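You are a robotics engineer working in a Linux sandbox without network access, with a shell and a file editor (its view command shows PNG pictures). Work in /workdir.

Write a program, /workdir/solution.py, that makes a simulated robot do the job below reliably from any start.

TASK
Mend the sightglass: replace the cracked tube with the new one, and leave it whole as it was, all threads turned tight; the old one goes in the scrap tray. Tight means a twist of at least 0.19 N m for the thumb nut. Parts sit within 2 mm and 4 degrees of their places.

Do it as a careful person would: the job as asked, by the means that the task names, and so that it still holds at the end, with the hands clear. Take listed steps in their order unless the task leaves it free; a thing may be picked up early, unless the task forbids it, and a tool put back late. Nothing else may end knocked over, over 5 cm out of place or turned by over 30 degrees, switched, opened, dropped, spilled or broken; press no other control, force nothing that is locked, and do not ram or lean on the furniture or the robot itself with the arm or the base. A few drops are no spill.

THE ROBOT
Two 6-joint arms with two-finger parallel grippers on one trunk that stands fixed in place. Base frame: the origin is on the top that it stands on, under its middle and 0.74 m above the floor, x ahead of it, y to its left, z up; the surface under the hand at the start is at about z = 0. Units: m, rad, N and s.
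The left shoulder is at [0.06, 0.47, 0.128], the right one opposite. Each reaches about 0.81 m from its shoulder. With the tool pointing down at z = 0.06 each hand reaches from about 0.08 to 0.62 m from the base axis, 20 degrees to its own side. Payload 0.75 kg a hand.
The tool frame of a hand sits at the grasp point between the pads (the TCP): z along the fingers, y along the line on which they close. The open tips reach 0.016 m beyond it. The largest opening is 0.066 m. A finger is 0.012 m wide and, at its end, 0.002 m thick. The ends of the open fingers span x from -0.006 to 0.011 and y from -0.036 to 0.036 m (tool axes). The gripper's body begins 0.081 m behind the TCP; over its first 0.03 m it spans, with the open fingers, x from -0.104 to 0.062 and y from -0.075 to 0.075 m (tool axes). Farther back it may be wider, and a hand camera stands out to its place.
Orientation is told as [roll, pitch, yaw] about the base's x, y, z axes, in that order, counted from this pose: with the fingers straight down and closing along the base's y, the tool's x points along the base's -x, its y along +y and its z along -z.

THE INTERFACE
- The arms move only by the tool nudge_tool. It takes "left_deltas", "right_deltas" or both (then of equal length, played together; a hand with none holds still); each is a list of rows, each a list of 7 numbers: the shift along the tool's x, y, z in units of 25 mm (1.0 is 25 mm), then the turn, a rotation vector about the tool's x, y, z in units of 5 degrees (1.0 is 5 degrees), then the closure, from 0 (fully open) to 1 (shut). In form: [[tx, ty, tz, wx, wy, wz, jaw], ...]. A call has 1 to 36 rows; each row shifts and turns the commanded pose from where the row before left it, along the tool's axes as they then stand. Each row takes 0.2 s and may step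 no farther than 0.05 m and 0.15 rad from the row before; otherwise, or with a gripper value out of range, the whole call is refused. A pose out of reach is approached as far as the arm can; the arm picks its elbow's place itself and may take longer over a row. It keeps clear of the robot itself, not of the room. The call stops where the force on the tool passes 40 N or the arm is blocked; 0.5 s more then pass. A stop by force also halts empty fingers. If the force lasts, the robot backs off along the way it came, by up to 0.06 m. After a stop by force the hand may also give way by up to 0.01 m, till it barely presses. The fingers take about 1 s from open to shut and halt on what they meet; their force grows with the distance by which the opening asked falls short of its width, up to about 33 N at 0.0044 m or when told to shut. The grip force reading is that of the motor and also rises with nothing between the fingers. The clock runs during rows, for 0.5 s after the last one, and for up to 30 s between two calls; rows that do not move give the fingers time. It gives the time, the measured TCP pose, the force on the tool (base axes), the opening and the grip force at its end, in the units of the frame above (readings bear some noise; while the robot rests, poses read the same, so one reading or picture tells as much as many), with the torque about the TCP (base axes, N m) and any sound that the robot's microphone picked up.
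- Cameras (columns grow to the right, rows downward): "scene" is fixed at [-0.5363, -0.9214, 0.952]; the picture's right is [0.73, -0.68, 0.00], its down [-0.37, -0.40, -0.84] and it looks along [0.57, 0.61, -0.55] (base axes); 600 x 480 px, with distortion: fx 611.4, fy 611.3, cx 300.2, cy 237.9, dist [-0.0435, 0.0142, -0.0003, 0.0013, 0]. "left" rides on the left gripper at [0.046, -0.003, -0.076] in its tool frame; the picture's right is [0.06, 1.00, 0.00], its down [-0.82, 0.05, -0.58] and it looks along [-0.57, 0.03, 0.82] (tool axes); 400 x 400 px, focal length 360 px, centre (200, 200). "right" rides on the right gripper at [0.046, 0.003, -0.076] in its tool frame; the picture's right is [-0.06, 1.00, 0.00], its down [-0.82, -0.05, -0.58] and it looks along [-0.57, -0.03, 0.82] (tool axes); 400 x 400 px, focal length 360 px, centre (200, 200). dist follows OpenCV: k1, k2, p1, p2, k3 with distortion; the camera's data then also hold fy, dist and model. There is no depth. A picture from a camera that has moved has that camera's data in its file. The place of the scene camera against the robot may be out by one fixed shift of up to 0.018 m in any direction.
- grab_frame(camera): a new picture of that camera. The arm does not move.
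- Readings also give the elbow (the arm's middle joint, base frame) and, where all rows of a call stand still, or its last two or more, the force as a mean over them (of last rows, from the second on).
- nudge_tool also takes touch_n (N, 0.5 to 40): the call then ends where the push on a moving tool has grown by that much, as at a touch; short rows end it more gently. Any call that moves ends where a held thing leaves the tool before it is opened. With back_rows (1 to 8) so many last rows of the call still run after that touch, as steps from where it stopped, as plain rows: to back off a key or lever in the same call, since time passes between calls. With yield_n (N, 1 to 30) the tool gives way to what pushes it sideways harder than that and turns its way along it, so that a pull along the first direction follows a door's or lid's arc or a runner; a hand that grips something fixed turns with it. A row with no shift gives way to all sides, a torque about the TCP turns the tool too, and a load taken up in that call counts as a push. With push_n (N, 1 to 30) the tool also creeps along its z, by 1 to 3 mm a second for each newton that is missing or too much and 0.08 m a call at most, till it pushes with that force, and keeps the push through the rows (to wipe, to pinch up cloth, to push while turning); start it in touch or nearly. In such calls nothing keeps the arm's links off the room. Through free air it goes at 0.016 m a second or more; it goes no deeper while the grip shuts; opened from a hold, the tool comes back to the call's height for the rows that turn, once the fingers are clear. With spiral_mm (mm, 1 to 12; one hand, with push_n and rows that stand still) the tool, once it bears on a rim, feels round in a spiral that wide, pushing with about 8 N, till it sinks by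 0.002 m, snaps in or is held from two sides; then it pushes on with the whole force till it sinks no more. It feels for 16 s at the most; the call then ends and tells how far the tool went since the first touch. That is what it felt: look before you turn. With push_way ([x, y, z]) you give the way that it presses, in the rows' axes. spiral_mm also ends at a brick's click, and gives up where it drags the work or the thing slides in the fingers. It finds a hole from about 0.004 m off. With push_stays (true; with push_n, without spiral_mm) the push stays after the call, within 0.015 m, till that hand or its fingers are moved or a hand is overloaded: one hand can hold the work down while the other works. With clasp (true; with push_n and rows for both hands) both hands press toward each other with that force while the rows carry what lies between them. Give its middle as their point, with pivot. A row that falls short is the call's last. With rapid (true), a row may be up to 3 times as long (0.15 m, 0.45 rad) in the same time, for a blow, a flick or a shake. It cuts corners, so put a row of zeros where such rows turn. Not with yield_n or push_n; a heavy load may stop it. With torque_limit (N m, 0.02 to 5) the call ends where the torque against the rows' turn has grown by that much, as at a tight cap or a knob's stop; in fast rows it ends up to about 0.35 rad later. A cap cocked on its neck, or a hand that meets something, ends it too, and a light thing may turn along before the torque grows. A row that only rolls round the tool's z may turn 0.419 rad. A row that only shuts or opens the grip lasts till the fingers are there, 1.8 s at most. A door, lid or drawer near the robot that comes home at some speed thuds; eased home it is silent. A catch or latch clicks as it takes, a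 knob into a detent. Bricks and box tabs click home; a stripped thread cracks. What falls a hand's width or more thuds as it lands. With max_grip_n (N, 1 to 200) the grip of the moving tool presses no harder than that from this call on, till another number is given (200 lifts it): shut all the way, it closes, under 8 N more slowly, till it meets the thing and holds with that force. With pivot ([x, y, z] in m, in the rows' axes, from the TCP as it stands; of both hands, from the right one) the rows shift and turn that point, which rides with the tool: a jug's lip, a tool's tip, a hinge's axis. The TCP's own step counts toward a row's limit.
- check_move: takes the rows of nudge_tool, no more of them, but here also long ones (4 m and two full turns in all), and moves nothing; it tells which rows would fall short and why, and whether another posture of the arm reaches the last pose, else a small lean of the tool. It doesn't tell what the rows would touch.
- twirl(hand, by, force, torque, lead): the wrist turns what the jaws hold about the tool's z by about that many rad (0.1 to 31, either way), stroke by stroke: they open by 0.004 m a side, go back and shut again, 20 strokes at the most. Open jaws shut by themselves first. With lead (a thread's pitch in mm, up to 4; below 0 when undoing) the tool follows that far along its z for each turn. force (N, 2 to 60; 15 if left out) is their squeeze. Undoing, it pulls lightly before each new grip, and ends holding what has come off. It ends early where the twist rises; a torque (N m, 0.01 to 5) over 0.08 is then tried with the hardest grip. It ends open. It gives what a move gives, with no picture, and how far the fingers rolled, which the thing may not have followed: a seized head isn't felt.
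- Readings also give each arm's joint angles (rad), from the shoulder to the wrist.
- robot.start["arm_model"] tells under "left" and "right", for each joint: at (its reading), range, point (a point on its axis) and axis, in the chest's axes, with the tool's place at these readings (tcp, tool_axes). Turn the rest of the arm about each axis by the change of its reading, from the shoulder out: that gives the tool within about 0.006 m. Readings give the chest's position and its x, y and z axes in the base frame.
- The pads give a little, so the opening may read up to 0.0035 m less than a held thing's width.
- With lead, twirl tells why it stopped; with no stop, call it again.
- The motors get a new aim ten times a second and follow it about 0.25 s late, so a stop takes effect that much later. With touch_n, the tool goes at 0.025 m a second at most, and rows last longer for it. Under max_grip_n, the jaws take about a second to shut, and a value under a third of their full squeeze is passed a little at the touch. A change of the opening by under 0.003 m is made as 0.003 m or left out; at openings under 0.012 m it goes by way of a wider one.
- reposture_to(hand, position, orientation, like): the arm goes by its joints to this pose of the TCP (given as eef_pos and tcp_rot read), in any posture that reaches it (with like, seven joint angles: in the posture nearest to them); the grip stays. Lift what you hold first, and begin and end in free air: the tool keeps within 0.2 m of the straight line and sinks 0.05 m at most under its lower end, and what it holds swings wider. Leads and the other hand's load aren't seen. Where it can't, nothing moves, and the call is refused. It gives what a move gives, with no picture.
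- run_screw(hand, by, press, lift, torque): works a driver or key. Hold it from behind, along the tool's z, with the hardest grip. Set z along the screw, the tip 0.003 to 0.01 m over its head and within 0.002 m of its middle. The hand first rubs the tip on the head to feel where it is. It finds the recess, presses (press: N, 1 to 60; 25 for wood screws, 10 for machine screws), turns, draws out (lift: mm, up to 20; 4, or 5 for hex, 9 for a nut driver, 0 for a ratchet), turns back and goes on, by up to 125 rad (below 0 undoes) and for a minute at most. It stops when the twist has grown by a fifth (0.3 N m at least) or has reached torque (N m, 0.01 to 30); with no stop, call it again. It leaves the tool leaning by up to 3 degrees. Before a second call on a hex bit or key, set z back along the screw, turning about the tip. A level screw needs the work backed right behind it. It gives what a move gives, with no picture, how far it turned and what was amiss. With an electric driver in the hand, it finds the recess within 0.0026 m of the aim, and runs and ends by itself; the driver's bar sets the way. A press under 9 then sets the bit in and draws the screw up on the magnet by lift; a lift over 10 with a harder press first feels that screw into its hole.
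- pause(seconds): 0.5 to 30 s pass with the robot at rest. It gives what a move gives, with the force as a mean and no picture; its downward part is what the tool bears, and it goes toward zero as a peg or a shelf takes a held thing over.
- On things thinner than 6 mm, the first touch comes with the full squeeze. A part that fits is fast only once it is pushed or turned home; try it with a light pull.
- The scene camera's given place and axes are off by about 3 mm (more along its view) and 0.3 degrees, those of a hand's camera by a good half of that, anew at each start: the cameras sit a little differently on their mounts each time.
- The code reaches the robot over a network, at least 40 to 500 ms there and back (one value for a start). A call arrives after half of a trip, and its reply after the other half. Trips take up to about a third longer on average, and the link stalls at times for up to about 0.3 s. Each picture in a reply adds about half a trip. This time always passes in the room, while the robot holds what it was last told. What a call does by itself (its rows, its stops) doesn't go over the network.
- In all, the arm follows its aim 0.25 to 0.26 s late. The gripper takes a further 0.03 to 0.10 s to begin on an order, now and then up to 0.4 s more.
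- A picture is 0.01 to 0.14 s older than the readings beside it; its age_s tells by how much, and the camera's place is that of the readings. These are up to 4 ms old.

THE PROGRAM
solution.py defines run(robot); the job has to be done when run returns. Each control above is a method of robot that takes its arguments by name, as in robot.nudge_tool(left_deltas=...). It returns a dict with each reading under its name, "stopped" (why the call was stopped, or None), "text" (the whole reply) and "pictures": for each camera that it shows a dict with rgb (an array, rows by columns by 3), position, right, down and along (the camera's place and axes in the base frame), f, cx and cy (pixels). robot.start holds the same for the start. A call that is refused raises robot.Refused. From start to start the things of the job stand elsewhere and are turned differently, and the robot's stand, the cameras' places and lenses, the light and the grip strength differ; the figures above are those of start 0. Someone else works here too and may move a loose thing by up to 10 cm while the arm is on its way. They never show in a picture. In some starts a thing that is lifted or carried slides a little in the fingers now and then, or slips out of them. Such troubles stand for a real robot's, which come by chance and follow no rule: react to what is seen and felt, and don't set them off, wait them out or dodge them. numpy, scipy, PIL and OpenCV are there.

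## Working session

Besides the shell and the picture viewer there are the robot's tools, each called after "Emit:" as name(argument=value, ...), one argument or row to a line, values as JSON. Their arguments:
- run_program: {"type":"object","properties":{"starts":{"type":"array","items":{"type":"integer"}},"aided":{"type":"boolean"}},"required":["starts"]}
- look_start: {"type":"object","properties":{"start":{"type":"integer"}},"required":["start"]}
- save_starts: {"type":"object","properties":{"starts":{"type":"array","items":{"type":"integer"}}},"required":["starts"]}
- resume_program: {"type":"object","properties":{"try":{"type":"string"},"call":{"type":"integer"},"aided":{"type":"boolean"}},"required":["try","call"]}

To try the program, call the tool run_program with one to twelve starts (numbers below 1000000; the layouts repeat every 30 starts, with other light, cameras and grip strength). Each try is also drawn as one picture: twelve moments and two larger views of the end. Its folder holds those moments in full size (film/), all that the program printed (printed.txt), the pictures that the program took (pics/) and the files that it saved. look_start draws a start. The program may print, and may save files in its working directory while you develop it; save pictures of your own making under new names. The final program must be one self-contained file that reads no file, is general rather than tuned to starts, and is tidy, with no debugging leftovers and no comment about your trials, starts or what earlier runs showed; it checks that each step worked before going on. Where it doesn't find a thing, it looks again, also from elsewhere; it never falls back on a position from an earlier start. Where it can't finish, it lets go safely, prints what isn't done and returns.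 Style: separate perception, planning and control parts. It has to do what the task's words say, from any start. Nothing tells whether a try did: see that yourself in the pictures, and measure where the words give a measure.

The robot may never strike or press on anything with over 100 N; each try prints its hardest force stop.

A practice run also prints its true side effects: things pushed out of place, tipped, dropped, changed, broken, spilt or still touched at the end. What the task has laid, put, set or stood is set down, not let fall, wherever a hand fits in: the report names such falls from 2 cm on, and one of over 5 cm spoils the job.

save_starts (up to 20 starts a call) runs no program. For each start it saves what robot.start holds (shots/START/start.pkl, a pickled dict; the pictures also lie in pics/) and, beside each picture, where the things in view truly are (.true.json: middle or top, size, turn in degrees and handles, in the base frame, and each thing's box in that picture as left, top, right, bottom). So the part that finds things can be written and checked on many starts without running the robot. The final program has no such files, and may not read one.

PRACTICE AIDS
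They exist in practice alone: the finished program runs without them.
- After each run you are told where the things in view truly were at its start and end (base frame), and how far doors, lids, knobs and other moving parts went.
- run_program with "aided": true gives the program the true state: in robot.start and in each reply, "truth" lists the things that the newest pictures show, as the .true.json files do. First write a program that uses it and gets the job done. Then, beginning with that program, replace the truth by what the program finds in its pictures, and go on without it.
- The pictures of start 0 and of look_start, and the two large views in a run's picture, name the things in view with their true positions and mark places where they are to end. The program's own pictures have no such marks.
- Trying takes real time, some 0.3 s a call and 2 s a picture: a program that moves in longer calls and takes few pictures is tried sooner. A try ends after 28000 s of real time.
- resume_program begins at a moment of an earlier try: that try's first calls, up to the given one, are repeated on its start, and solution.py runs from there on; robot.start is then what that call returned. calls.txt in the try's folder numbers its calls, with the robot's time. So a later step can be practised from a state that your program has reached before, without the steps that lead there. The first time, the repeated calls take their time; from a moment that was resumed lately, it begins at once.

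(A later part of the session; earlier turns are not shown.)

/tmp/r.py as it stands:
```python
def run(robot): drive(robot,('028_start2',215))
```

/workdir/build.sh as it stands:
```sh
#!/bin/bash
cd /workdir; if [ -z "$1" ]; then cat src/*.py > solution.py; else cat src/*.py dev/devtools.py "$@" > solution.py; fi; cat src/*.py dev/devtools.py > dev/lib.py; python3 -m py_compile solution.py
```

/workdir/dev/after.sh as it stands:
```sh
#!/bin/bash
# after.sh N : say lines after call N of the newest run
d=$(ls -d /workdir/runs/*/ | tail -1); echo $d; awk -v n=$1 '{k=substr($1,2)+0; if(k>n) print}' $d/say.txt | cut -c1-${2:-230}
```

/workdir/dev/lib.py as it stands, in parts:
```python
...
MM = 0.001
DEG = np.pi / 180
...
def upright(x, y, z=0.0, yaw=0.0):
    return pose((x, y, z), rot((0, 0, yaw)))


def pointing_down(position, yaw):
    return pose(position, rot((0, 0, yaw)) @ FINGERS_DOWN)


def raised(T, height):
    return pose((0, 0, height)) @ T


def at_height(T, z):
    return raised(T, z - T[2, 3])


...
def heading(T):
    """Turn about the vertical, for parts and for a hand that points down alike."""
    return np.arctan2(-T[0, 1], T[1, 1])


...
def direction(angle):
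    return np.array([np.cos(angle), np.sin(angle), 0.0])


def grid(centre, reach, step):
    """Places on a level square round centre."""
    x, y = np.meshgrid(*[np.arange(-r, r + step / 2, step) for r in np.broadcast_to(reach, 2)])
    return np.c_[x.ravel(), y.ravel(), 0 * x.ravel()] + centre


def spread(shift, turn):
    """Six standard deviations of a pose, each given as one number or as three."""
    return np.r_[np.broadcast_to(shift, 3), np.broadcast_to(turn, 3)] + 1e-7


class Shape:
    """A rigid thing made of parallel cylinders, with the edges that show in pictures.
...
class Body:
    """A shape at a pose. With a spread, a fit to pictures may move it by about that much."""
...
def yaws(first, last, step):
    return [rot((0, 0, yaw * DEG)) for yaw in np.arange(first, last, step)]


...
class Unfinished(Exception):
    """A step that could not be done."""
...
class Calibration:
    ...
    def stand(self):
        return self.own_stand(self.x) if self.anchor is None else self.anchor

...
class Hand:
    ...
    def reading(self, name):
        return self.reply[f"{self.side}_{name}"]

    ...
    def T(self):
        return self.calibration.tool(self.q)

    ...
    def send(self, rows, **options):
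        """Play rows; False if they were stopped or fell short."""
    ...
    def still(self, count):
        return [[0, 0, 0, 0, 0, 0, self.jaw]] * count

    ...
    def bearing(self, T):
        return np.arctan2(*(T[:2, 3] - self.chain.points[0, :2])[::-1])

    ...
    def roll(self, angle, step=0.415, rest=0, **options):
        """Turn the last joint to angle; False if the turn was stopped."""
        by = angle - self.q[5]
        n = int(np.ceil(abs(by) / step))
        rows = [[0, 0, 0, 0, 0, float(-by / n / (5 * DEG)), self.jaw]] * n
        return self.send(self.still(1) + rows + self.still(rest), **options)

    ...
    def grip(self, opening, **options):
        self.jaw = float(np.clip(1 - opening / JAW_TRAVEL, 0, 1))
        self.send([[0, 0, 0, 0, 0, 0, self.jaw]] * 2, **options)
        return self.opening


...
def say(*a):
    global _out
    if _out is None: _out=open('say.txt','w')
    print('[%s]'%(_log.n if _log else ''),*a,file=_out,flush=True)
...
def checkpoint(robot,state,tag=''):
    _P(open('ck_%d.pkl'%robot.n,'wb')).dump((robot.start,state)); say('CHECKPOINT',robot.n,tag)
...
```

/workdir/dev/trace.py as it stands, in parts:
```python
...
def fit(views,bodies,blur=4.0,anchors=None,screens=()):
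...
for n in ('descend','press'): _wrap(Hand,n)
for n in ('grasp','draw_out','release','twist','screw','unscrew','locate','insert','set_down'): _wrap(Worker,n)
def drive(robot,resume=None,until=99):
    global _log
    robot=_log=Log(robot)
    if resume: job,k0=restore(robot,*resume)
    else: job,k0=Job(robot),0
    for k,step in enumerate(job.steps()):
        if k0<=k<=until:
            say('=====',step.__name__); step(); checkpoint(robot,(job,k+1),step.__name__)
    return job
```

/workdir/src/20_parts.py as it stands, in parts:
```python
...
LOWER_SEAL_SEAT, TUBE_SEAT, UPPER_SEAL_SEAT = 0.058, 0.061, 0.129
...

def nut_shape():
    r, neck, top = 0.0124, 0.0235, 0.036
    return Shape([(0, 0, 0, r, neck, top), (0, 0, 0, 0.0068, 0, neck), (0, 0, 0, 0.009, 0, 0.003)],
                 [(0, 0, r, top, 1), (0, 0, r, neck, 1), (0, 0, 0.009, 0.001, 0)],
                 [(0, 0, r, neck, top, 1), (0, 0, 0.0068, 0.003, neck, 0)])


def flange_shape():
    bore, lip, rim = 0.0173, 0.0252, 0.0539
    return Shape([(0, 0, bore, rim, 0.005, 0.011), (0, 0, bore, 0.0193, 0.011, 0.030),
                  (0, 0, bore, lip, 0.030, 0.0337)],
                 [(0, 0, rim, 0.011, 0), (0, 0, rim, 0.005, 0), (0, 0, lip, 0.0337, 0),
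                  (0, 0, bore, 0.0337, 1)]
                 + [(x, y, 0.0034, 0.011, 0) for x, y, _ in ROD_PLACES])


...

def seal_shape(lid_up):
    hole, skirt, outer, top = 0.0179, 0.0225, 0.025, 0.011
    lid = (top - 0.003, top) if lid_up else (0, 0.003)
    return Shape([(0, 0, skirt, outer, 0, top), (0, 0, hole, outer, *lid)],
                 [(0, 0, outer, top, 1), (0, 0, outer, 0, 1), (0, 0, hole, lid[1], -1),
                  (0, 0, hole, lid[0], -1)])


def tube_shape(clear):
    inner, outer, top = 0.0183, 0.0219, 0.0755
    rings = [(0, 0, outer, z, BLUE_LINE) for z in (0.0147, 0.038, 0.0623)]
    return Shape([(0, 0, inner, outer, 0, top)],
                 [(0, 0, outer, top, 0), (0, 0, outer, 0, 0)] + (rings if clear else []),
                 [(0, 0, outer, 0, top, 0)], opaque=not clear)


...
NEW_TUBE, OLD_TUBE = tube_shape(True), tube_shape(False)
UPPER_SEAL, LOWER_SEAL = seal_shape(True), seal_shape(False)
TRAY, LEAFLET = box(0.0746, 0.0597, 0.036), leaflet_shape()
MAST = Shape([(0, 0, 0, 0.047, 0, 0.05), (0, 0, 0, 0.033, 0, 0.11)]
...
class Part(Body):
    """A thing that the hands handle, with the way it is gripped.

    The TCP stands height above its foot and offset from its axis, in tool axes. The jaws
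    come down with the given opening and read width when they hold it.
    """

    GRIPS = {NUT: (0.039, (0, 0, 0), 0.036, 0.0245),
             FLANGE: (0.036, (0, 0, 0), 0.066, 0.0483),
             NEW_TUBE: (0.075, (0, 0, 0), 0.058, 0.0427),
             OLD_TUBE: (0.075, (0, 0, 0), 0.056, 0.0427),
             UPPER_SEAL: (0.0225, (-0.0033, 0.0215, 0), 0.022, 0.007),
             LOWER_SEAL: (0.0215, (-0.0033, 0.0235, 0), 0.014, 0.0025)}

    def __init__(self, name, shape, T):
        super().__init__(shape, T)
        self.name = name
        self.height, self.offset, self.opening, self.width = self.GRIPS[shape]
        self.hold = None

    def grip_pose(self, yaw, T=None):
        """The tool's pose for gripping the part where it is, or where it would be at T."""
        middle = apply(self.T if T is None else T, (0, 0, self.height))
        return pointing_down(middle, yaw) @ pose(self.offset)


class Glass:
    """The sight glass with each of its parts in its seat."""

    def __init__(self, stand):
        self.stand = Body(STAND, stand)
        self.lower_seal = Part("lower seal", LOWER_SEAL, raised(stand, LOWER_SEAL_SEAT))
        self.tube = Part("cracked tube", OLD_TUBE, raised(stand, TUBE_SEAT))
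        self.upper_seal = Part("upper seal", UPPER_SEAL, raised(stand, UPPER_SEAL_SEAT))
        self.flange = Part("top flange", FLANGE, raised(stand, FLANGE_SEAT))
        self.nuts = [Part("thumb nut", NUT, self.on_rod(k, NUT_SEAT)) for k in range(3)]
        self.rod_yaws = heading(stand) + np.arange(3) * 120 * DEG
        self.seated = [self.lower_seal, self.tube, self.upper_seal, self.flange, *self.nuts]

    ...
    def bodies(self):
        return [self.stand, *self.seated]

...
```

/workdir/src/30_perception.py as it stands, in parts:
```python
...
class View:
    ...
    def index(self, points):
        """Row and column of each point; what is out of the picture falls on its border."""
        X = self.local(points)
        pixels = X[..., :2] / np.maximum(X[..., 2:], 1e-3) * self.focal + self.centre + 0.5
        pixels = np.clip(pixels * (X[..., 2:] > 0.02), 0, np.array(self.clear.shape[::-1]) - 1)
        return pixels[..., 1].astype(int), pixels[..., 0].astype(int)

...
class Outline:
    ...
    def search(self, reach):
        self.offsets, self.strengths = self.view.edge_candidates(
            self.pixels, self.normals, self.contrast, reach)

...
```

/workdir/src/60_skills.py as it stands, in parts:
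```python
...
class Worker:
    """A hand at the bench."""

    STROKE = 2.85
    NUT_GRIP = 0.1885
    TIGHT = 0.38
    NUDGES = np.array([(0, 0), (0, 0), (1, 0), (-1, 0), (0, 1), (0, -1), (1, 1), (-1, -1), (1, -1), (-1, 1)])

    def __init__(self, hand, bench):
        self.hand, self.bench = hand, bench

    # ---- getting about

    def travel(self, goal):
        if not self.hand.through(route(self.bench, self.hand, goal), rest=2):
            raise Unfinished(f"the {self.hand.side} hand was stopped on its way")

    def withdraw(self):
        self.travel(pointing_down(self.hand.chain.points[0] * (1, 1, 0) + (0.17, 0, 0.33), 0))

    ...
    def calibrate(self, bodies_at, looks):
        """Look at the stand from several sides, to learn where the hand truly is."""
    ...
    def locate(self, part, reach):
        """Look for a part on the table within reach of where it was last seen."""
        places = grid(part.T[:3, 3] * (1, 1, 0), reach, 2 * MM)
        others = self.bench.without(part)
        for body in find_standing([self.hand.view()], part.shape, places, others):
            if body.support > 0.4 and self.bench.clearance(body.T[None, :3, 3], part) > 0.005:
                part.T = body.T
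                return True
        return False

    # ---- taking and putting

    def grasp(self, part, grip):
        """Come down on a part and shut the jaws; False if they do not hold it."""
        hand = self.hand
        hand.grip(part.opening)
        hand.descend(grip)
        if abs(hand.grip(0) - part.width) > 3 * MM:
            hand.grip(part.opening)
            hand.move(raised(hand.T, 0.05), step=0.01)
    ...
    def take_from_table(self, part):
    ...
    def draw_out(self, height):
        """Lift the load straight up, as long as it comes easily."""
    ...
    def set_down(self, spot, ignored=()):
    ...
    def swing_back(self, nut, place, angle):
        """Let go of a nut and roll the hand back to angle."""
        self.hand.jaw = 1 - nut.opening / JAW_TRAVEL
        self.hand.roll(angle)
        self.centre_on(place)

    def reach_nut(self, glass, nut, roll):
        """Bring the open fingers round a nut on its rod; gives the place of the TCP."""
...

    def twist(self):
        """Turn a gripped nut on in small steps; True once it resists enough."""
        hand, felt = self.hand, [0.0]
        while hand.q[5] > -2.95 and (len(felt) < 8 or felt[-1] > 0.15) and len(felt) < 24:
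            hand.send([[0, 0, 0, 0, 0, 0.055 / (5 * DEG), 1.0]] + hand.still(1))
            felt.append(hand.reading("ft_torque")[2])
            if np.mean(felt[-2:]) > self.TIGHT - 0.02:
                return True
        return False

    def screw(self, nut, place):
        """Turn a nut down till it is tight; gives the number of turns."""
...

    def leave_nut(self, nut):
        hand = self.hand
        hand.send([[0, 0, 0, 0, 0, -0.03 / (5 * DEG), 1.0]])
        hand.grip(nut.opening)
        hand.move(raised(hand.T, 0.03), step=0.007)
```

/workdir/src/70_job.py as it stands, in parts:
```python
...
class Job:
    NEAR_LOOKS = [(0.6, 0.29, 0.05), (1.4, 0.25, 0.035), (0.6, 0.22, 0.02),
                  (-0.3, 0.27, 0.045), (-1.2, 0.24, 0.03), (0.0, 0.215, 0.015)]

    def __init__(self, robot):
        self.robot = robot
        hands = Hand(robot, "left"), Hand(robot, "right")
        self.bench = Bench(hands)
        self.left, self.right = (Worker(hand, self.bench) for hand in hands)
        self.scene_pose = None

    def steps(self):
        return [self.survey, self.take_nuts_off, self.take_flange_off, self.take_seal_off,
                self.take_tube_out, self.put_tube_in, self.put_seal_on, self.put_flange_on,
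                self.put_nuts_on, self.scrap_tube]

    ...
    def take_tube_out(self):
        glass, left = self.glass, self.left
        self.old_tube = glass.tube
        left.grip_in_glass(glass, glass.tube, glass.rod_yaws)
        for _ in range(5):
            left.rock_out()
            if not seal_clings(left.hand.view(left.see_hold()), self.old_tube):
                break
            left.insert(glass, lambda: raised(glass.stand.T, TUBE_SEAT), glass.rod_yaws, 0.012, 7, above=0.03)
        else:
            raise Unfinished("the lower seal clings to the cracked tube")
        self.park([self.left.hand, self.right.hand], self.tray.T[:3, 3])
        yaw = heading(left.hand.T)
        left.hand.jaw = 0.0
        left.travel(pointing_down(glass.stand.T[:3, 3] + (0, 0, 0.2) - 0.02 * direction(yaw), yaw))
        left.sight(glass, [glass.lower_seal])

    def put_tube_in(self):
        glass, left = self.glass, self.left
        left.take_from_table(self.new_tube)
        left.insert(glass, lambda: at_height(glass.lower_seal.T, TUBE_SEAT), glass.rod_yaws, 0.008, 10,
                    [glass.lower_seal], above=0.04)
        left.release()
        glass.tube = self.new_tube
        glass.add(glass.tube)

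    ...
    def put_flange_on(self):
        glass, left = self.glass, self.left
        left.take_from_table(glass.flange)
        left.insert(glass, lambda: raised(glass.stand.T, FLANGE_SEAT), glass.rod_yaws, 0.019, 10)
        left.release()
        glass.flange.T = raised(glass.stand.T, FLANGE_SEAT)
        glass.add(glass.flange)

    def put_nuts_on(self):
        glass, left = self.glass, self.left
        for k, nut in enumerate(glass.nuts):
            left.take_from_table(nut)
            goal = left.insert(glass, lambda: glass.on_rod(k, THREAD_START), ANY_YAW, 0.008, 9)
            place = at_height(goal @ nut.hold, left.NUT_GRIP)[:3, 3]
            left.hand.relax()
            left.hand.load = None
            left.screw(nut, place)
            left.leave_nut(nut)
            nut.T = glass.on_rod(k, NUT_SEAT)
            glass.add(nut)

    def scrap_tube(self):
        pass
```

View /workdir/start0/pics/000_scene.png

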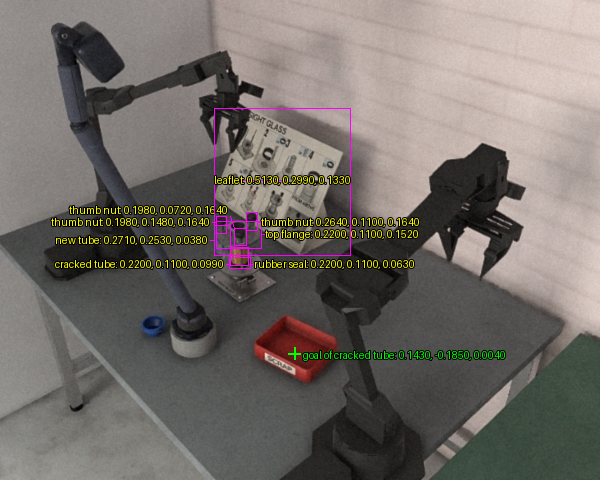

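```bash
cd /workdir && python3 - <<'E'
import re
def sub(f,a,b,n=1):
    s=open(f).read(); assert s.count(a)>=1,(f,a); open(f,'w').write(s.replace(a,b) if n==0 else s.replace(a,b,n))
f='src/20_parts.py'
s=open(f).read()
i=s.index('def nut_shape'); j=s.index('def flange_shape')
s=s[:i]+'''def nut_shape():
    knob, stem, foot, neck, top = 0.0125, 0.0075, 0.009, 0.0225, 0.036
    return Shape([(0, 0, 0, 0.012, neck, top), (0, 0, 0, stem, 0, neck), (0, 0, 0, foot, 0, 0.003)],
                 [(0, 0, 0.012, top, 1), (0, 0, knob, neck, 1), (0, 0, foot, 0.002, 0)],
                 [(0, 0, knob, 0.024, 0.035, 1), (0, 0, stem, 0.004, neck, 0)])


'''+s[j:]
i=s.index('def seal_shape'); j=s.index('def tube_shape')
s=s[:i]+'''def seal_shape():
    hole, skirt, outer, lid, top = 0.0179, 0.0225, 0.025, 0.008, 0.011
    return Shape([(0, 0, skirt, outer, 0, top), (0, 0, hole, outer, lid, top)],
                 [(0, 0, outer, top, 1), (0, 0, outer, 0, 1), (0, 0, hole, top, -1),
                  (0, 0, hole, lid, -1)])


'''+s[j:]
s=s.replace('''UPPER_SEAL, LOWER_SEAL = seal_shape(True), seal_shape(False)
''','''UPPER_SEAL, LOWER_SEAL = seal_shape(), Shape([(0, 0, 0.0225, 0.025, 0, 0.011)])
''')
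s=s.replace('''0.022, 0.007),
             LOWER_SEAL: (0.0215, (-0.0033, 0.0235, 0), 0.014, 0.0025)}''','''0.022, 0.007)}''')
s=s.replace('''Part("lower seal", LOWER_SEAL, raised(stand, LOWER_SEAL_SEAT))''','''Body(LOWER_SEAL, raised(stand, LOWER_SEAL_SEAT))''')
open(f,'w').write(s)

f='src/60_skills.py'
s=open(f).read()
i=s.index('    def twist(self)'); j=s.index('    def leave_nut')
s=s[:i]+'''    def run_down(self, nut, place, turns):
        """Spin a nut down its rod by so many turns, or till it meets resistance."""
        hand, left = self.hand, turns * 2 * np.pi
        while left > 0.2:
            self.swing_back(nut, place, self.STROKE)
            hand.jaw, before = 1.0, hand.q[5]
            free = hand.roll(max(before - left, -self.STROKE), torque_limit=0.25)
            left -= before - hand.q[5]
            if not free:
                break
        return turns - left / (2 * np.pi)

    def twist(self, angle):
        """Turn a gripped nut on in small steps; gives how far it went and whether it is tight."""
        hand, felt, start = self.hand, [0.0], self.hand.q[5]
        while start - hand.q[5] < angle and np.mean(felt[-2:]) < self.TIGHT:
            by = 0.055 if felt[-1] > 0.14 else 0.11
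            hand.send([[0, 0, 0, 0, 0, by / (5 * DEG), 1.0]] + hand.still(1))
            felt.append(hand.reading("ft_torque")[2])
        say('   felt', np.array(felt), 'by %.0f' % ((start - hand.q[5]) / DEG))
        return start - hand.q[5], np.mean(felt[-2:]) >= self.TIGHT

    def tighten(self, glass, nut, angle):
        """Give a nut at most this much more of a turn; True if it was tight already."""
        hand = self.hand
        self.reach_nut(glass, nut, angle / 2)
        hand.grip(0)
        turned, tight = self.twist(angle)
        self.leave_nut(nut)
        return tight and turned < 15 * DEG

'''+s[j:]
s=s.replace("TIGHT = 0.38","TIGHT = 0.36")
open(f,'w').write(s)

f='src/70_job.py'
s=open(f).read()
i=s.index('        yaw = heading(left.hand.T)\n        left.hand.jaw'); j=s.index('    def put_tube_in')
s=s[:i]+'\n'+s[j:]
s=s.replace('''lambda: at_height(glass.lower_seal.T, TUBE_SEAT), glass.rod_yaws, 0.008, 10,
                    [glass.lower_seal], above=0.04)''','''lambda: raised(glass.stand.T, TUBE_SEAT), glass.rod_yaws, 0.008, 10, above=0.04)''')
s=s.replace("glass.rod_yaws, 0.019, 10)","glass.rod_yaws, 0.019, 5)")
s=s.replace("ANY_YAW, 0.008, 9)","ANY_YAW, 0.008, 9, within=4 * MM)")
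s=s.replace("left.screw(nut, place)","left.run_down(nut, place, 5.4)")
s=s.replace("self.put_nuts_on, self.scrap_tube]","self.put_nuts_on, self.tighten_nuts, self.scrap_tube]")
i=s.index('    def scrap_tube')
s=s[:i]+'''    def tighten_nuts(self):
        glass, left = self.glass, self.left
        for _ in range(10):
            if all([left.tighten(glass, nut, 120 * DEG) for nut in glass.nuts]):
                left.withdraw()
                return
        raise Unfinished("the thumb nuts do not come tight")

    def scrap_tube(self):
        glass, right = self.glass, self.right
        calibration = right.hand.calibration
        calibration.stand_guess = np.r_[glass.stand.T[:2, 3], heading(glass.stand.T)]
        if not right.calibrate(lambda T: Glass(T, NEW_TUBE).bodies(), self.FAR_LOOKS):
            raise Unfinished("the right hand does not find the sight glass")
        calibration.anchor = glass.stand.T
        right.find_tray(self.tray)
        right.take_from_table(self.old_tube)
        right.set_down(raised(self.tray.T, 0.004), [self.tray])
        right.withdraw()
'''
s=s.replace('''(0.0, 0.215, 0.015)]
''','''(0.0, 0.215, 0.015)]
    FAR_LOOKS = [(0.0, 0.28, 0.14), (0.5, 0.24, 0.12), (-0.5, 0.24, 0.12), (0.0, 0.2, 0.11)]
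''')
open(f,'w').write(s)
sub('src/20_parts.py','def __init__(self, stand):','def __init__(self, stand, tube=OLD_TUBE):')
sub('src/20_parts.py','Part("cracked tube", OLD_TUBE, raised','Part("cracked tube", tube, raised')
sub('src/60_skills.py','''    # ---- taking and putting
''','''    def find_tray(self, tray):
        hand = self.hand
        yaw = hand.bearing(tray.T)
        self.travel(pointing_down(tray.T[:3, 3] + (0, 0, 0.2) - 0.1 * direction(yaw), yaw))
        view = hand.view()
        found = search([view], lambda T: [Body(TRAY, T)], grid(tray.T[:3, 3] * (1, 1, 0), 0.12, 0.004),
                       yaws(0, 180, 4))[0][1]
        body = Body(TRAY, found, spread((4 * MM, 4 * MM, 2 * MM), (0.2 * DEG, 0.2 * DEG, 3 * DEG)))
        fit([view], [body], 5.0)
        tray.T = upright(*body.T[:2, 3], 0, heading(body.T))
        return body.support > 0.4

    # ---- taking and putting
''')
sub('dev/trace.py',"'twist','screw','unscrew'","'run_down','tighten','unscrew'")
E
echo "def run(robot): drive(robot)" > /tmp/r.py; ./build.sh dev/trace.py /tmp/r.py
```

```text
(no output)
```

Emit:
run_program(
  starts=[2],
  aided=true,
)

```text
start 2: the program ran to its end; ended at 1313 s after 825 calls; force stops 0; side effects: none; picture: runs/039_start2/film.png
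truly, at the start (base frame, m): new tube middle [0.177, 0.252, 0.038], turned 138.0 degrees; top flange middle [0.17, 0.11, 0.152], turned -90.0 degrees; thumb nut middle [0.214, 0.11, 0.164], turned -90.0 degrees; thumb nut middle [0.148, 0.148, 0.164], turned -90.0 degrees; thumb nut middle [0.148, 0.072, 0.164], turned -90.0 degrees; cracked tube middle [0.17, 0.11, 0.099], turned -90.0 degrees; scrap tray top [0.119, -0.193, 0.004], turned -103.0 degrees; leaflet middle [0.454, 0.189, 0.133], turned -87.0 degrees
truly, at the end (base frame, m): rubber seal middle [0.17, 0.11, 0.063], turned -91.0 degrees; new tube middle [0.17, 0.11, 0.099], turned 138.0 degrees; rubber seal middle [0.17, 0.11, 0.134], turned -92.0 degrees; top flange middle [0.169, 0.109, 0.152], turned -90.0 degrees; thumb nut middle [0.214, 0.11, 0.164], turned -81.0 degrees; thumb nut middle [0.148, 0.148, 0.164], turned -26.0 degrees; thumb nut middle [0.148, 0.072, 0.164], turned -50.0 degrees; cracked tube middle [0.12, -0.189, 0.042], turned -16.0 degrees; leaflet middle [0.454, 0.189, 0.133], turned -87.0 degrees; scrap tray middle [0.119, -0.193, 0.02], turned -103.0 degrees
```

```bash
cd /workdir && dev/after.sh 0 200 | grep -v "  fit\|descend" | tail -120
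```

```text
/workdir/runs/039_start2/
[19] CHECKPOINT 19 survey
[19] ===== take_nuts_off
[48] draw_out  True t117 p [205.88 108.69 204.1 ] yaw90  w24.5 Fz-2 Tz-0.01 
[48] unscrew ['thumb nut']  t117 p [205.88 108.69 204.1 ] yaw90  w24.5 Fz-2 Tz-0.01 TRUE [0.214, 0.11] foot 0.166 tilt 0
[59] press  True t132 p [ 61.15 259.09  36.86] yaw30 miss [ 0.85 -0.96  7.83 -0.11 -0.09  0.15] w24.5 Fz24 Tz0.04 TRUE [0.067, 0.259] foot 0.0 tilt 0
[62] release   t136 p [ 61.59 258.68  71.79] yaw30  w35.3 Fz-9 Tz0.02 
[62] set_down   t136 p [ 61.59 258.68  71.79] yaw30  w35.3 Fz-9 Tz0.02 
[91] draw_out  True t209 p [139.55 145.27 203.12] yaw82  w24.5 Fz-6 Tz0.01 
[91] unscrew ['thumb nut']  t209 p [139.55 145.27 203.12] yaw82  w24.5 Fz-6 Tz0.01 TRUE [0.148, 0.147] foot 0.164 tilt 1
[103] press  True t225 p [  9.34 197.61  37.67] yaw45 miss [-0.21 -1.9   7.83 -0.59  0.14 -0.22] w24.5 Fz8 Tz-0.04 TRUE [0.016, 0.198] foot 0.0 tilt 1
[106] release   t228 p [  9.15 198.69  72.37] yaw44  w35.7 Fz-7 Tz0.04 
[106] set_down   t228 p [  9.15 198.69  72.37] yaw44  w35.7 Fz-7 Tz0.04 
[137] draw_out  True t304 p [140.45  70.39 202.4 ] yaw80  w24.5 Fz-5 Tz0.01 
[137] unscrew ['thumb nut']  t304 p [140.45  70.39 202.4 ] yaw80  w24.5 Fz-5 Tz0.01 TRUE [0.149, 0.071] foot 0.167 tilt 0
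[148] press  True t320 p [229.74 309.81  36.01] yaw75 miss [-0.4  -0.33  9.32 -0.05  0.05  0.08] w24.5 Fz16 Tz-0.01 TRUE [0.236, 0.312] foot 0.0 tilt 0
[151] release   t323 p [228.87 309.14  69.94] yaw75  w35.3 Fz-7 Tz-0.05 
[151] set_down   t323 p [228.87 309.14  69.94] yaw75  w35.3 Fz-7 Tz-0.05 
[151] CHECKPOINT 151 take_nuts_off
[151] ===== take_flange_off
[160] grasp ['top flange'] True t336 p [161.41 108.01 171.81] yaw-0  w48.3 Fz2 Tz-0.02 TRUE [0.17, 0.11] foot 0.136 tilt 0
[166] draw_out  True t344 p [161.21 108.61 192.41] yaw0  w48.3 Fz-11 Tz-0.01 TRUE [0.17, 0.111] foot 0.156 tilt 0
[178] press  True t361 p [-60.29 289.68  34.42] yaw-45 miss [ 0.17 -0.64  6.32 -0.19 -0.07 -0.06] w48.3 Fz16 Tz0.00 TRUE [-0.054, 0.289] foot 0.0 tilt 0
[181] release   t365 p [-59.32 290.03  69.34] yaw-45  w66.1 Fz-7 Tz-0.06 
[181] set_down   t365 p [-59.32 290.03  69.34] yaw-45  w66.1 Fz-7 Tz-0.06 
[181] CHECKPOINT 181 take_flange_off
[181] ===== take_seal_off
[194] grasp ['upper seal'] True t385 p [175.39 124.75 152.2 ] yaw-30  w7.0 Fz-0 Tz-0.02 TRUE [0.17, 0.11] foot 0.129 tilt 179
[197] draw_out  True t388 p [175.23 124.71 163.64] yaw-30  w7.0 Fz-5 Tz0.02 TRUE [0.17, 0.11] foot 0.14 tilt 179
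[209] press  True t405 p [-60.27 179.68  21.43] yaw-15 miss [ 0.81  0.31  6.8  -0.35  0.01 -0.05] w7.0 Fz22 Tz0.01 TRUE [-0.063, 0.16] foot 0.0 tilt 179
[212] release   t409 p [-59.03 180.97  55.61] yaw-15  w22.0 Fz-7 Tz-0.07 
[212] set_down   t409 p [-59.03 180.97  55.61] yaw-15  w22.0 Fz-7 Tz-0.07 
[212] CHECKPOINT 212 take_seal_off
[212] ===== take_tube_out
[224] grasp ['cracked tube'] True t427 p [161.36 108.27 136.52] yaw-0  w43.0 Fz-0 Tz-0.04 TRUE [0.17, 0.11] foot 0.061 tilt 0
[226] press  True t429 p [161.59 107.78 136.18] yaw-0 miss [ 0.23 -0.49  5.65 -0.51 -0.15  0.  ] w43.0 Fz16 Tz0.01 TRUE [0.17, 0.109] foot 0.061 tilt 0
[230] press  True t434 p [164.11 107.25 136.29] yaw0 miss [-1.43 -0.52  5.06 -0.71  0.22  0.24] w43.0 Fz18 Tz0.08 TRUE [0.171, 0.109] foot 0.061 tilt 1
[233] press  True t438 p [168.05 106.57 137.24] yaw0 miss [-1.5  -1.21  5.17 -0.37  0.22  0.24] w43.0 Fz18 Tz0.03 TRUE [0.173, 0.108] foot 0.061 tilt 4
[236] press  True t441 p [172.04 106.98 137.79] yaw0 miss [-1.55 -0.8   5.09 -0.39  0.24  0.2 ] w43.0 Fz18 Tz0.00 TRUE [0.175, 0.108] foot 0.061 tilt 7
[241] draw_out  True t447 p [171.96 107.12 152.95] yaw0  w43.0 Fz-7 Tz0.05 TRUE [0.176, 0.109] foot 0.076 tilt 7
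[259] press  True t471 p [150.19 -51.63  74.94] yaw0 miss [ 1.09 -1.46  7.73 -0.07 -0.18  0.08] w43.0 Fz12 Tz-0.02 TRUE [0.159, -0.05] foot 0.0 tilt 0
[262] release   t474 p [150.35 -50.67 103.4 ] yaw0  w56.0 Fz-6 Tz-0.01 
[262] set_down   t474 p [150.35 -50.67 103.4 ] yaw0  w56.0 Fz-6 Tz-0.01 
[262] CHECKPOINT 262 take_tube_out
[262] ===== put_tube_in
[265] locate ['new tube'] True t480 p [166.34 249.72 148.05] yaw0  w65.8 Fz2 Tz0.06 TRUE [0.177, 0.252] foot 0.0 tilt 0
[275] grasp ['new tube'] True t495 p [169.34 249.74  74.73] yaw0  w41.6 Fz-0 Tz-0.02 TRUE [0.177, 0.251] foot 0.0 tilt 0
[295] press  True t522 p [161.06 108.46 135.34] yaw0 miss [ 0.03  0.55  3.75 -0.14 -0.12  0.2 ] w41.6 Fz19 Tz0.11 TRUE [0.17, 0.11] foot 0.061 tilt 0
[295] insert   t522 p [161.06 108.46 135.34] yaw0  w41.6 Fz19 Tz0.11 TRUE [0.17, 0.11] foot 0.061 tilt 0
[298] release   t525 p [159.74 108.84 169.02] yaw-0  w57.7 Fz-6 Tz0.02 
[298] CHECKPOINT 298 put_tube_in
[298] ===== put_seal_on
[301] locate ['upper seal'] True t530 p [-59.06 180.33  93.98] yaw-15  w65.5 Fz4 Tz0.02 TRUE [-0.063, 0.16] foot 0.0 tilt 180
[307] grasp ['upper seal'] True t539 p [-61.22 179.99  20.62] yaw-15  w7.0 Fz3 Tz-0.01 TRUE [-0.064, 0.16] foot 0.0 tilt 179
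[322] press  True t560 p [174.89 124.88 153.3 ] yaw-30 miss [ 0.24 -0.13  5.08 -0.02 -0.1   0.15] w7.0 Fz14 Tz0.01 TRUE [0.17, 0.11] foot 0.131 tilt 179
[322] insert   t560 p [174.89 124.88 153.3 ] yaw-30  w7.0 Fz14 Tz0.01 TRUE [0.17, 0.11] foot 0.131 tilt 179
[325] release   t563 p [175.87 125.78 183.91] yaw-30  w22.0 Fz-6 Tz0.05 
[325] CHECKPOINT 325 put_seal_on
[325] ===== put_flange_on
[328] locate ['top flange'] True t568 p [-62.34 287.45 108.03] yaw-45  w65.5 Fz3 Tz0.01 TRUE [-0.054, 0.289] foot 0.0 tilt 0
[335] grasp ['top flange'] True t580 p [-60.15 289.6   35.34] yaw-45  w49.0 Fz-0 Tz0.02 TRUE [-0.053, 0.289] foot 0.0 tilt 0
[360] press  True t614 p [160.06 106.96 172.33] yaw-0 miss [ 0.91 -0.53  3.54 -0.09 -0.2   0.13] w49.0 Fz12 Tz-0.05 TRUE [0.169, 0.109] foot 0.135 tilt 1
[360] insert   t614 p [160.06 106.96 172.33] yaw-0  w49.0 Fz12 Tz-0.05 TRUE [0.169, 0.109] foot 0.135 tilt 1
[363] release   t618 p [158.98 107.14 209.99] yaw-0  w66.1 Fz-5 Tz0.03 
[363] CHECKPOINT 363 put_flange_on
[363] ===== put_nuts_on
[366] locate ['thumb nut'] True t622 p [ 60.22 257.15 111.41] yaw15  w66.1 Fz5 Tz0.03 TRUE [0.067, 0.259] foot 0.0 tilt 0
[377] grasp ['thumb nut'] True t638 p [ 60.8  260.06  40.87] yaw15  w24.5 Fz-0 Tz0.05 TRUE [0.067, 0.26] foot 0.0 tilt 0
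[395] press  True t662 p [205.94 108.38 193.81] yaw30 miss [ 0.2   0.59  4.85 -0.43 -0.19  0.09] w24.5 Fz18 Tz0.01 TRUE [0.214, 0.11] foot 0.152 tilt 0
[395] insert   t662 p [205.94 108.38 193.81] yaw30  w24.5 Fz18 Tz0.01 TRUE [0.214, 0.11] foot 0.152 tilt 0
[410] run_down ['thumb nut'] 5.396166653419147 t710 p [205.94 107.95 188.23] yaw128  w24.5 Fz-2 Tz0.04 TRUE [0.214, 0.11] foot 0.146 tilt 0
[416] locate ['thumb nut'] True t717 p [ 10.23 193.86 110.15] yaw136  w65.5 Fz5 Tz0.01 TRUE [0.016, 0.198] foot 0.0 tilt 0
[422] grasp ['thumb nut'] True t726 p [  8.98 197.89  39.02] yaw135  w24.5 Fz11 Tz0.02 TRUE [0.015, 0.197] foot 0.0 tilt 0
[437] press  True t746 p [139.67 147.15 191.92] yaw165 miss [ 0.63  0.36  3.75  0.09 -0.03  0.24] w24.5 Fz16 Tz0.03 TRUE [0.148, 0.148] foot 0.152 tilt 0
[437] insert   t746 p [139.67 147.15 191.92] yaw165  w24.5 Fz16 Tz0.03 TRUE [0.148, 0.148] foot 0.152 tilt 0
[452] run_down ['thumb nut'] 5.394812311398686 t794 p [140.2  146.52 186.85] yaw119  w24.5 Fz-0 Tz0.02 TRUE [0.148, 0.148] foot 0.147 tilt 0
[458] locate ['thumb nut'] True t802 p [227.67 308.57 110.59] yaw180  w65.5 Fz4 Tz-0.02 TRUE [0.236, 0.312] foot 0.0 tilt 0
[469] grasp ['thumb nut'] True t818 p [228.72 309.29  41.46] yaw-180  w24.1 Fz-0 Tz0.01 TRUE [0.236, 0.311] foot 0.0 tilt 0
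[484] press  True t840 p [139.09  71.18 192.26] yaw150 miss [ 0.84  0.81  4.26 -0.07  0.01  0.18] w24.1 Fz15 Tz0.03 TRUE [0.148, 0.072] foot 0.152 tilt 0
[484] insert   t840 p [139.09  71.18 192.26] yaw150  w24.1 Fz15 Tz0.03 TRUE [0.148, 0.072] foot 0.152 tilt 0
[499] run_down ['thumb nut'] 5.395573930439058 t888 p [139.53  70.3  187.67] yaw116  w24.5 Fz0 Tz0.04 TRUE [0.148, 0.072] foot 0.146 tilt 0
[502] CHECKPOINT 502 put_nuts_on
[502] ===== tighten_nuts
[532]    felt [0.   0.03 0.06 0.08 0.08 0.07 0.02 0.11 0.1  0.05 0.06 0.05 0.08 0.05 0.05 0.05 0.05 0.03 0.06 0.05 0.05] by 126
[535] tighten ['thumb nut'] False t934 p [203.99 108.35 216.2 ] yaw-132  w36.4 Fz-5 Tz-0.01 
[565]    felt [0.   0.05 0.03 0.08 0.05 0.08 0.03 0.07 0.06 0.04 0.06 0.07 0.06 0.07 0.06 0.06 0.04 0.07 0.07 0.07 0.04] by 126
[568] tighten ['thumb nut'] False t974 p [137.76 147.15 216.1 ] yaw-140  w36.4 Fz-5 Tz0.02 
[596]    felt [0.   0.02 0.02 0.06 0.1  0.09 0.05 0.08 0.07 0.06 0.05 0.07 0.08 0.07 0.07 0.03 0.09 0.08 0.08 0.06 0.04] by 126
[599] tighten ['thumb nut'] False t1010 p [137.3   71.53 213.96] yaw-143  w35.3 Fz-6 Tz0.02 
[630]    felt [0.   0.04 0.02 0.09 0.02 0.06 0.05 0.05 0.08 0.05 0.1  0.04 0.05 0.08 0.02 0.04 0.03 0.08 0.05 0.07 0.07] by 126
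[633] tighten ['thumb nut'] False t1052 p [204.8  106.87 216.18] yaw-132  w35.3 Fz-6 Tz0.00 
[661]    felt [0.   0.08 0.03 0.07 0.04 0.09 0.05 0.01 0.07 0.03 0.08 0.03 0.04 0.   0.05 0.03 0.06 0.05 0.06 0.04 0.06] by 126
[664] tighten ['thumb nut'] False t1088 p [139.15 148.14 216.37] yaw-140  w35.3 Fz-5 Tz-0.01 
[693]    felt [0.   0.06 0.07 0.09 0.05 0.07 0.09 0.06 0.05 0.06 0.06 0.06 0.03 0.04 0.06 0.05 0.04 0.06 0.05 0.1  0.08] by 126
[696] tighten ['thumb nut'] False t1126 p [137.5   70.95 216.84] yaw-143  w35.3 Fz-5 Tz-0.06 
[709]    felt [0.   0.05 0.06 0.04 0.38 0.46] by 26
[712] tighten ['thumb nut'] False t1147 p [203.2  106.38 215.88] yaw-35  w35.3 Fz-5 Tz-0.02 
[722]    felt [0.   0.44 0.36] by 8
[725] tighten ['thumb nut'] True t1163 p [139.22 147.   218.79] yaw-24  w35.3 Fz-5 Tz0.00 
[740]    felt [0.   0.51 0.54] by 7
[743] tighten ['thumb nut'] True t1186 p [138.56  70.04 215.57] yaw-26  w35.3 Fz-5 Tz-0.01 
[753]    felt [0.   0.44 0.44] by 7
[756] tighten ['thumb nut'] True t1202 p [202.84 108.03 216.45] yaw-16  w35.3 Fz-6 Tz-0.02 
[769]    felt [0.   0.51 0.52] by 7
[772] tighten ['thumb nut'] True t1221 p [137.25 147.92 217.27] yaw-24  w36.4 Fz-7 Tz0.03 
[783]    felt [0.   0.45 0.54] by 8
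[786] tighten ['thumb nut'] True t1239 p [138.05  70.81 215.62] yaw-26  w35.3 Fz-6 Tz0.01 
[787] CHECKPOINT 787 tighten_nuts
[787] ===== scrap_tube
[801] locate ['cracked tube'] True t1274 p [150.86 -53.34 147.72] yaw0  w66.1 Fz-4 Tz0.04 TRUE [0.159, -0.05] foot 0.0 tilt 0
[808] grasp ['cracked tube'] True t1285 p [149.45 -50.82  76.3 ] yaw-0  w43.0 Fz1 Tz-0.02 TRUE [0.159, -0.051] foot 0.0 tilt 0
[821] press  True t1304 p [ 110.23 -190.03   80.12] yaw75 miss [-0.44  1.34  8.76  0.09 -0.03 -0.14] w43.0 Fz14 Tz0.07 TRUE [0.12, -0.19] foot 0.004 tilt 0
[824] release   t1307 p [ 110.03 -190.75  113.95] yaw75  w56.0 Fz-6 Tz0.03 
[824] set_down   t1307 p [ 110.03 -190.75  113.95] yaw75  w56.0 Fz-6 Tz0.03 
[825] CHECKPOINT 825 scrap_tube
```

View /workdir/runs/039_start2/film.png

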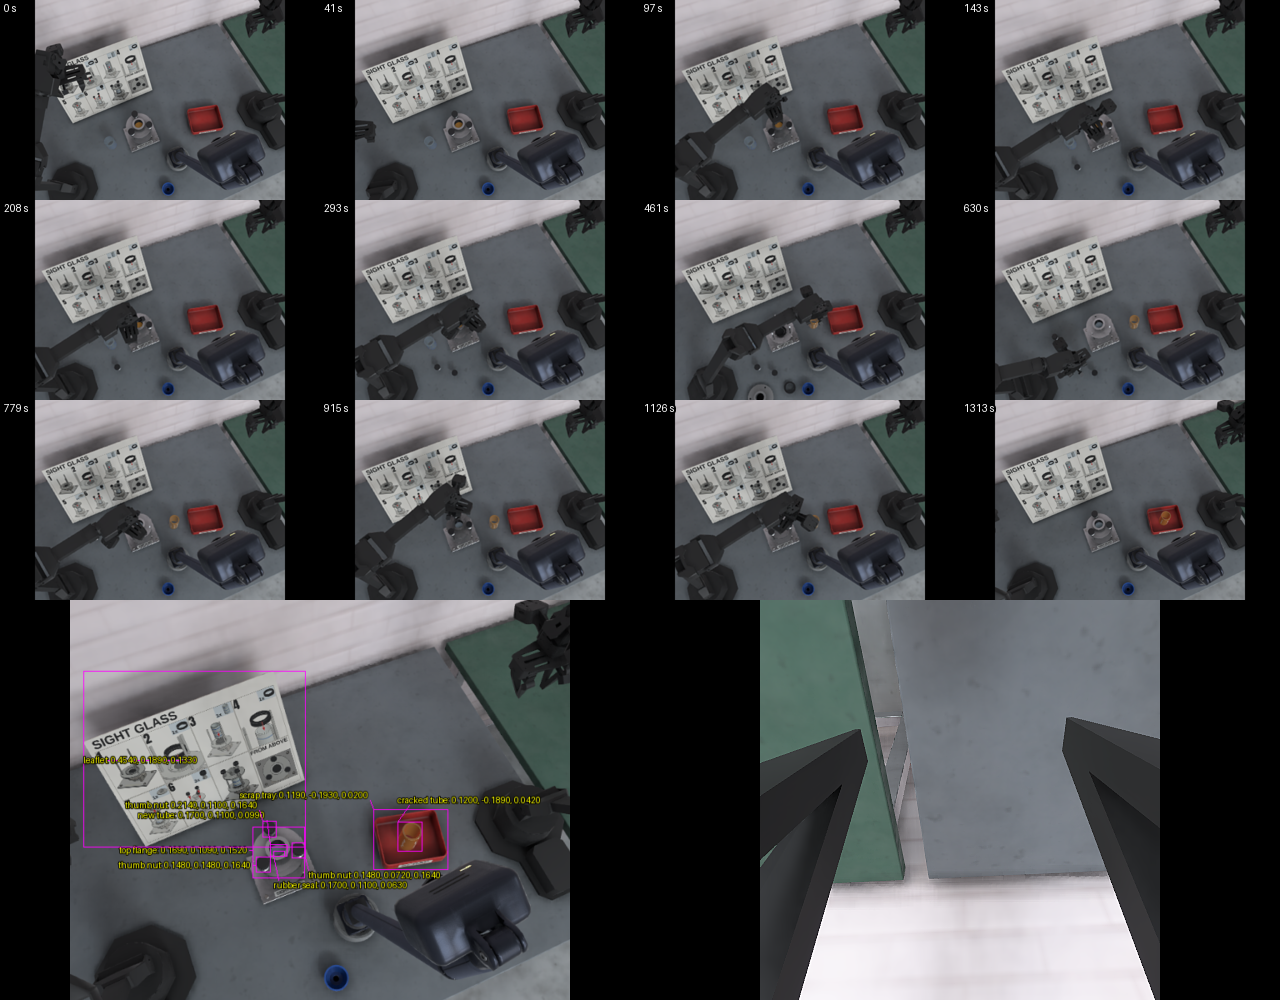

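```bash
cd /workdir && python3 - <<'E'
f='src/60_skills.py'
s=open(f).read()
i=s.index('    def twist(self'); j=s.index('    def leave_nut')
s=s[:i]+'''    def feels_tight(self):
        """Turn a gripped nut on in small steps, as long as it resists; True once it is tight."""
        hand, felt = self.hand, []
        for _ in range(14):
            hand.send([[0, 0, 0, 0, 0, 0.025 / (5 * DEG), 1.0]] + hand.still(1))
            felt.append(hand.reading("ft_torque")[2])
            if len(felt) > 2 and not 0.13 < np.mean(felt[-2:]) < self.TIGHT:
                break
        say('   felt', np.array(felt))
        return np.mean(felt[-2:]) >= self.TIGHT

    def tighten(self, glass, nut, angle):
        """Give a nut at most this much more of a turn; True if it was tight already."""
        hand = self.hand
        self.reach_nut(glass, nut, angle / 2)
        hand.grip(0)
        start = hand.q[5]
        tight = self.feels_tight()
        if not tight and not hand.roll(start - angle, 0.1, torque_limit=0.2):
            tight = self.feels_tight()
        turned = start - hand.q[5]
        say('   turned %.0f' % (turned / DEG))
        self.leave_nut(nut)
        return tight and turned < 15 * DEG

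'''+s[j:]
open(f,'w').write(s)
f='dev/trace.py'
s=open(f).read()
s=s.replace("""            say('=====',step.__name__); step(); checkpoint(robot,(job,k+1),step.__name__)""","""            say('=====',step.__name__)
            try: step()
            except Exception as e:
                import traceback; say('FAILED',repr(e),' < '.join('%s:%d'%(f.name,f.lineno) for f in traceback.extract_tb(e.__traceback__)[::-1] if f.name not in('g','_traced_send'))); return job
            checkpoint(robot,(job,k+1),step.__name__)""")
open(f,'w').write(s)
E
cat > dev/brief.sh <<'E'
#!/bin/bash
# brief.sh N : unusual lines of the newest N runs
for d in $(ls -d /workdir/runs/*/ | tail -$1); do echo "## $d $(grep -c CHECKPOINT $d/say.txt) $(grep CHECKPOINT $d/say.txt | awk '{printf "%s ",$3}')"; grep -a "FAILED\|!!\|NOTE\|grasp.*False\|locate.*False\|draw_out.*False" $d/say.txt | cut -c1-${2:-220} | head -${3:-8}; done
E
chmod +x dev/brief.sh; ./build.sh dev/trace.py /tmp/r.py
```

```text
(no output)
```

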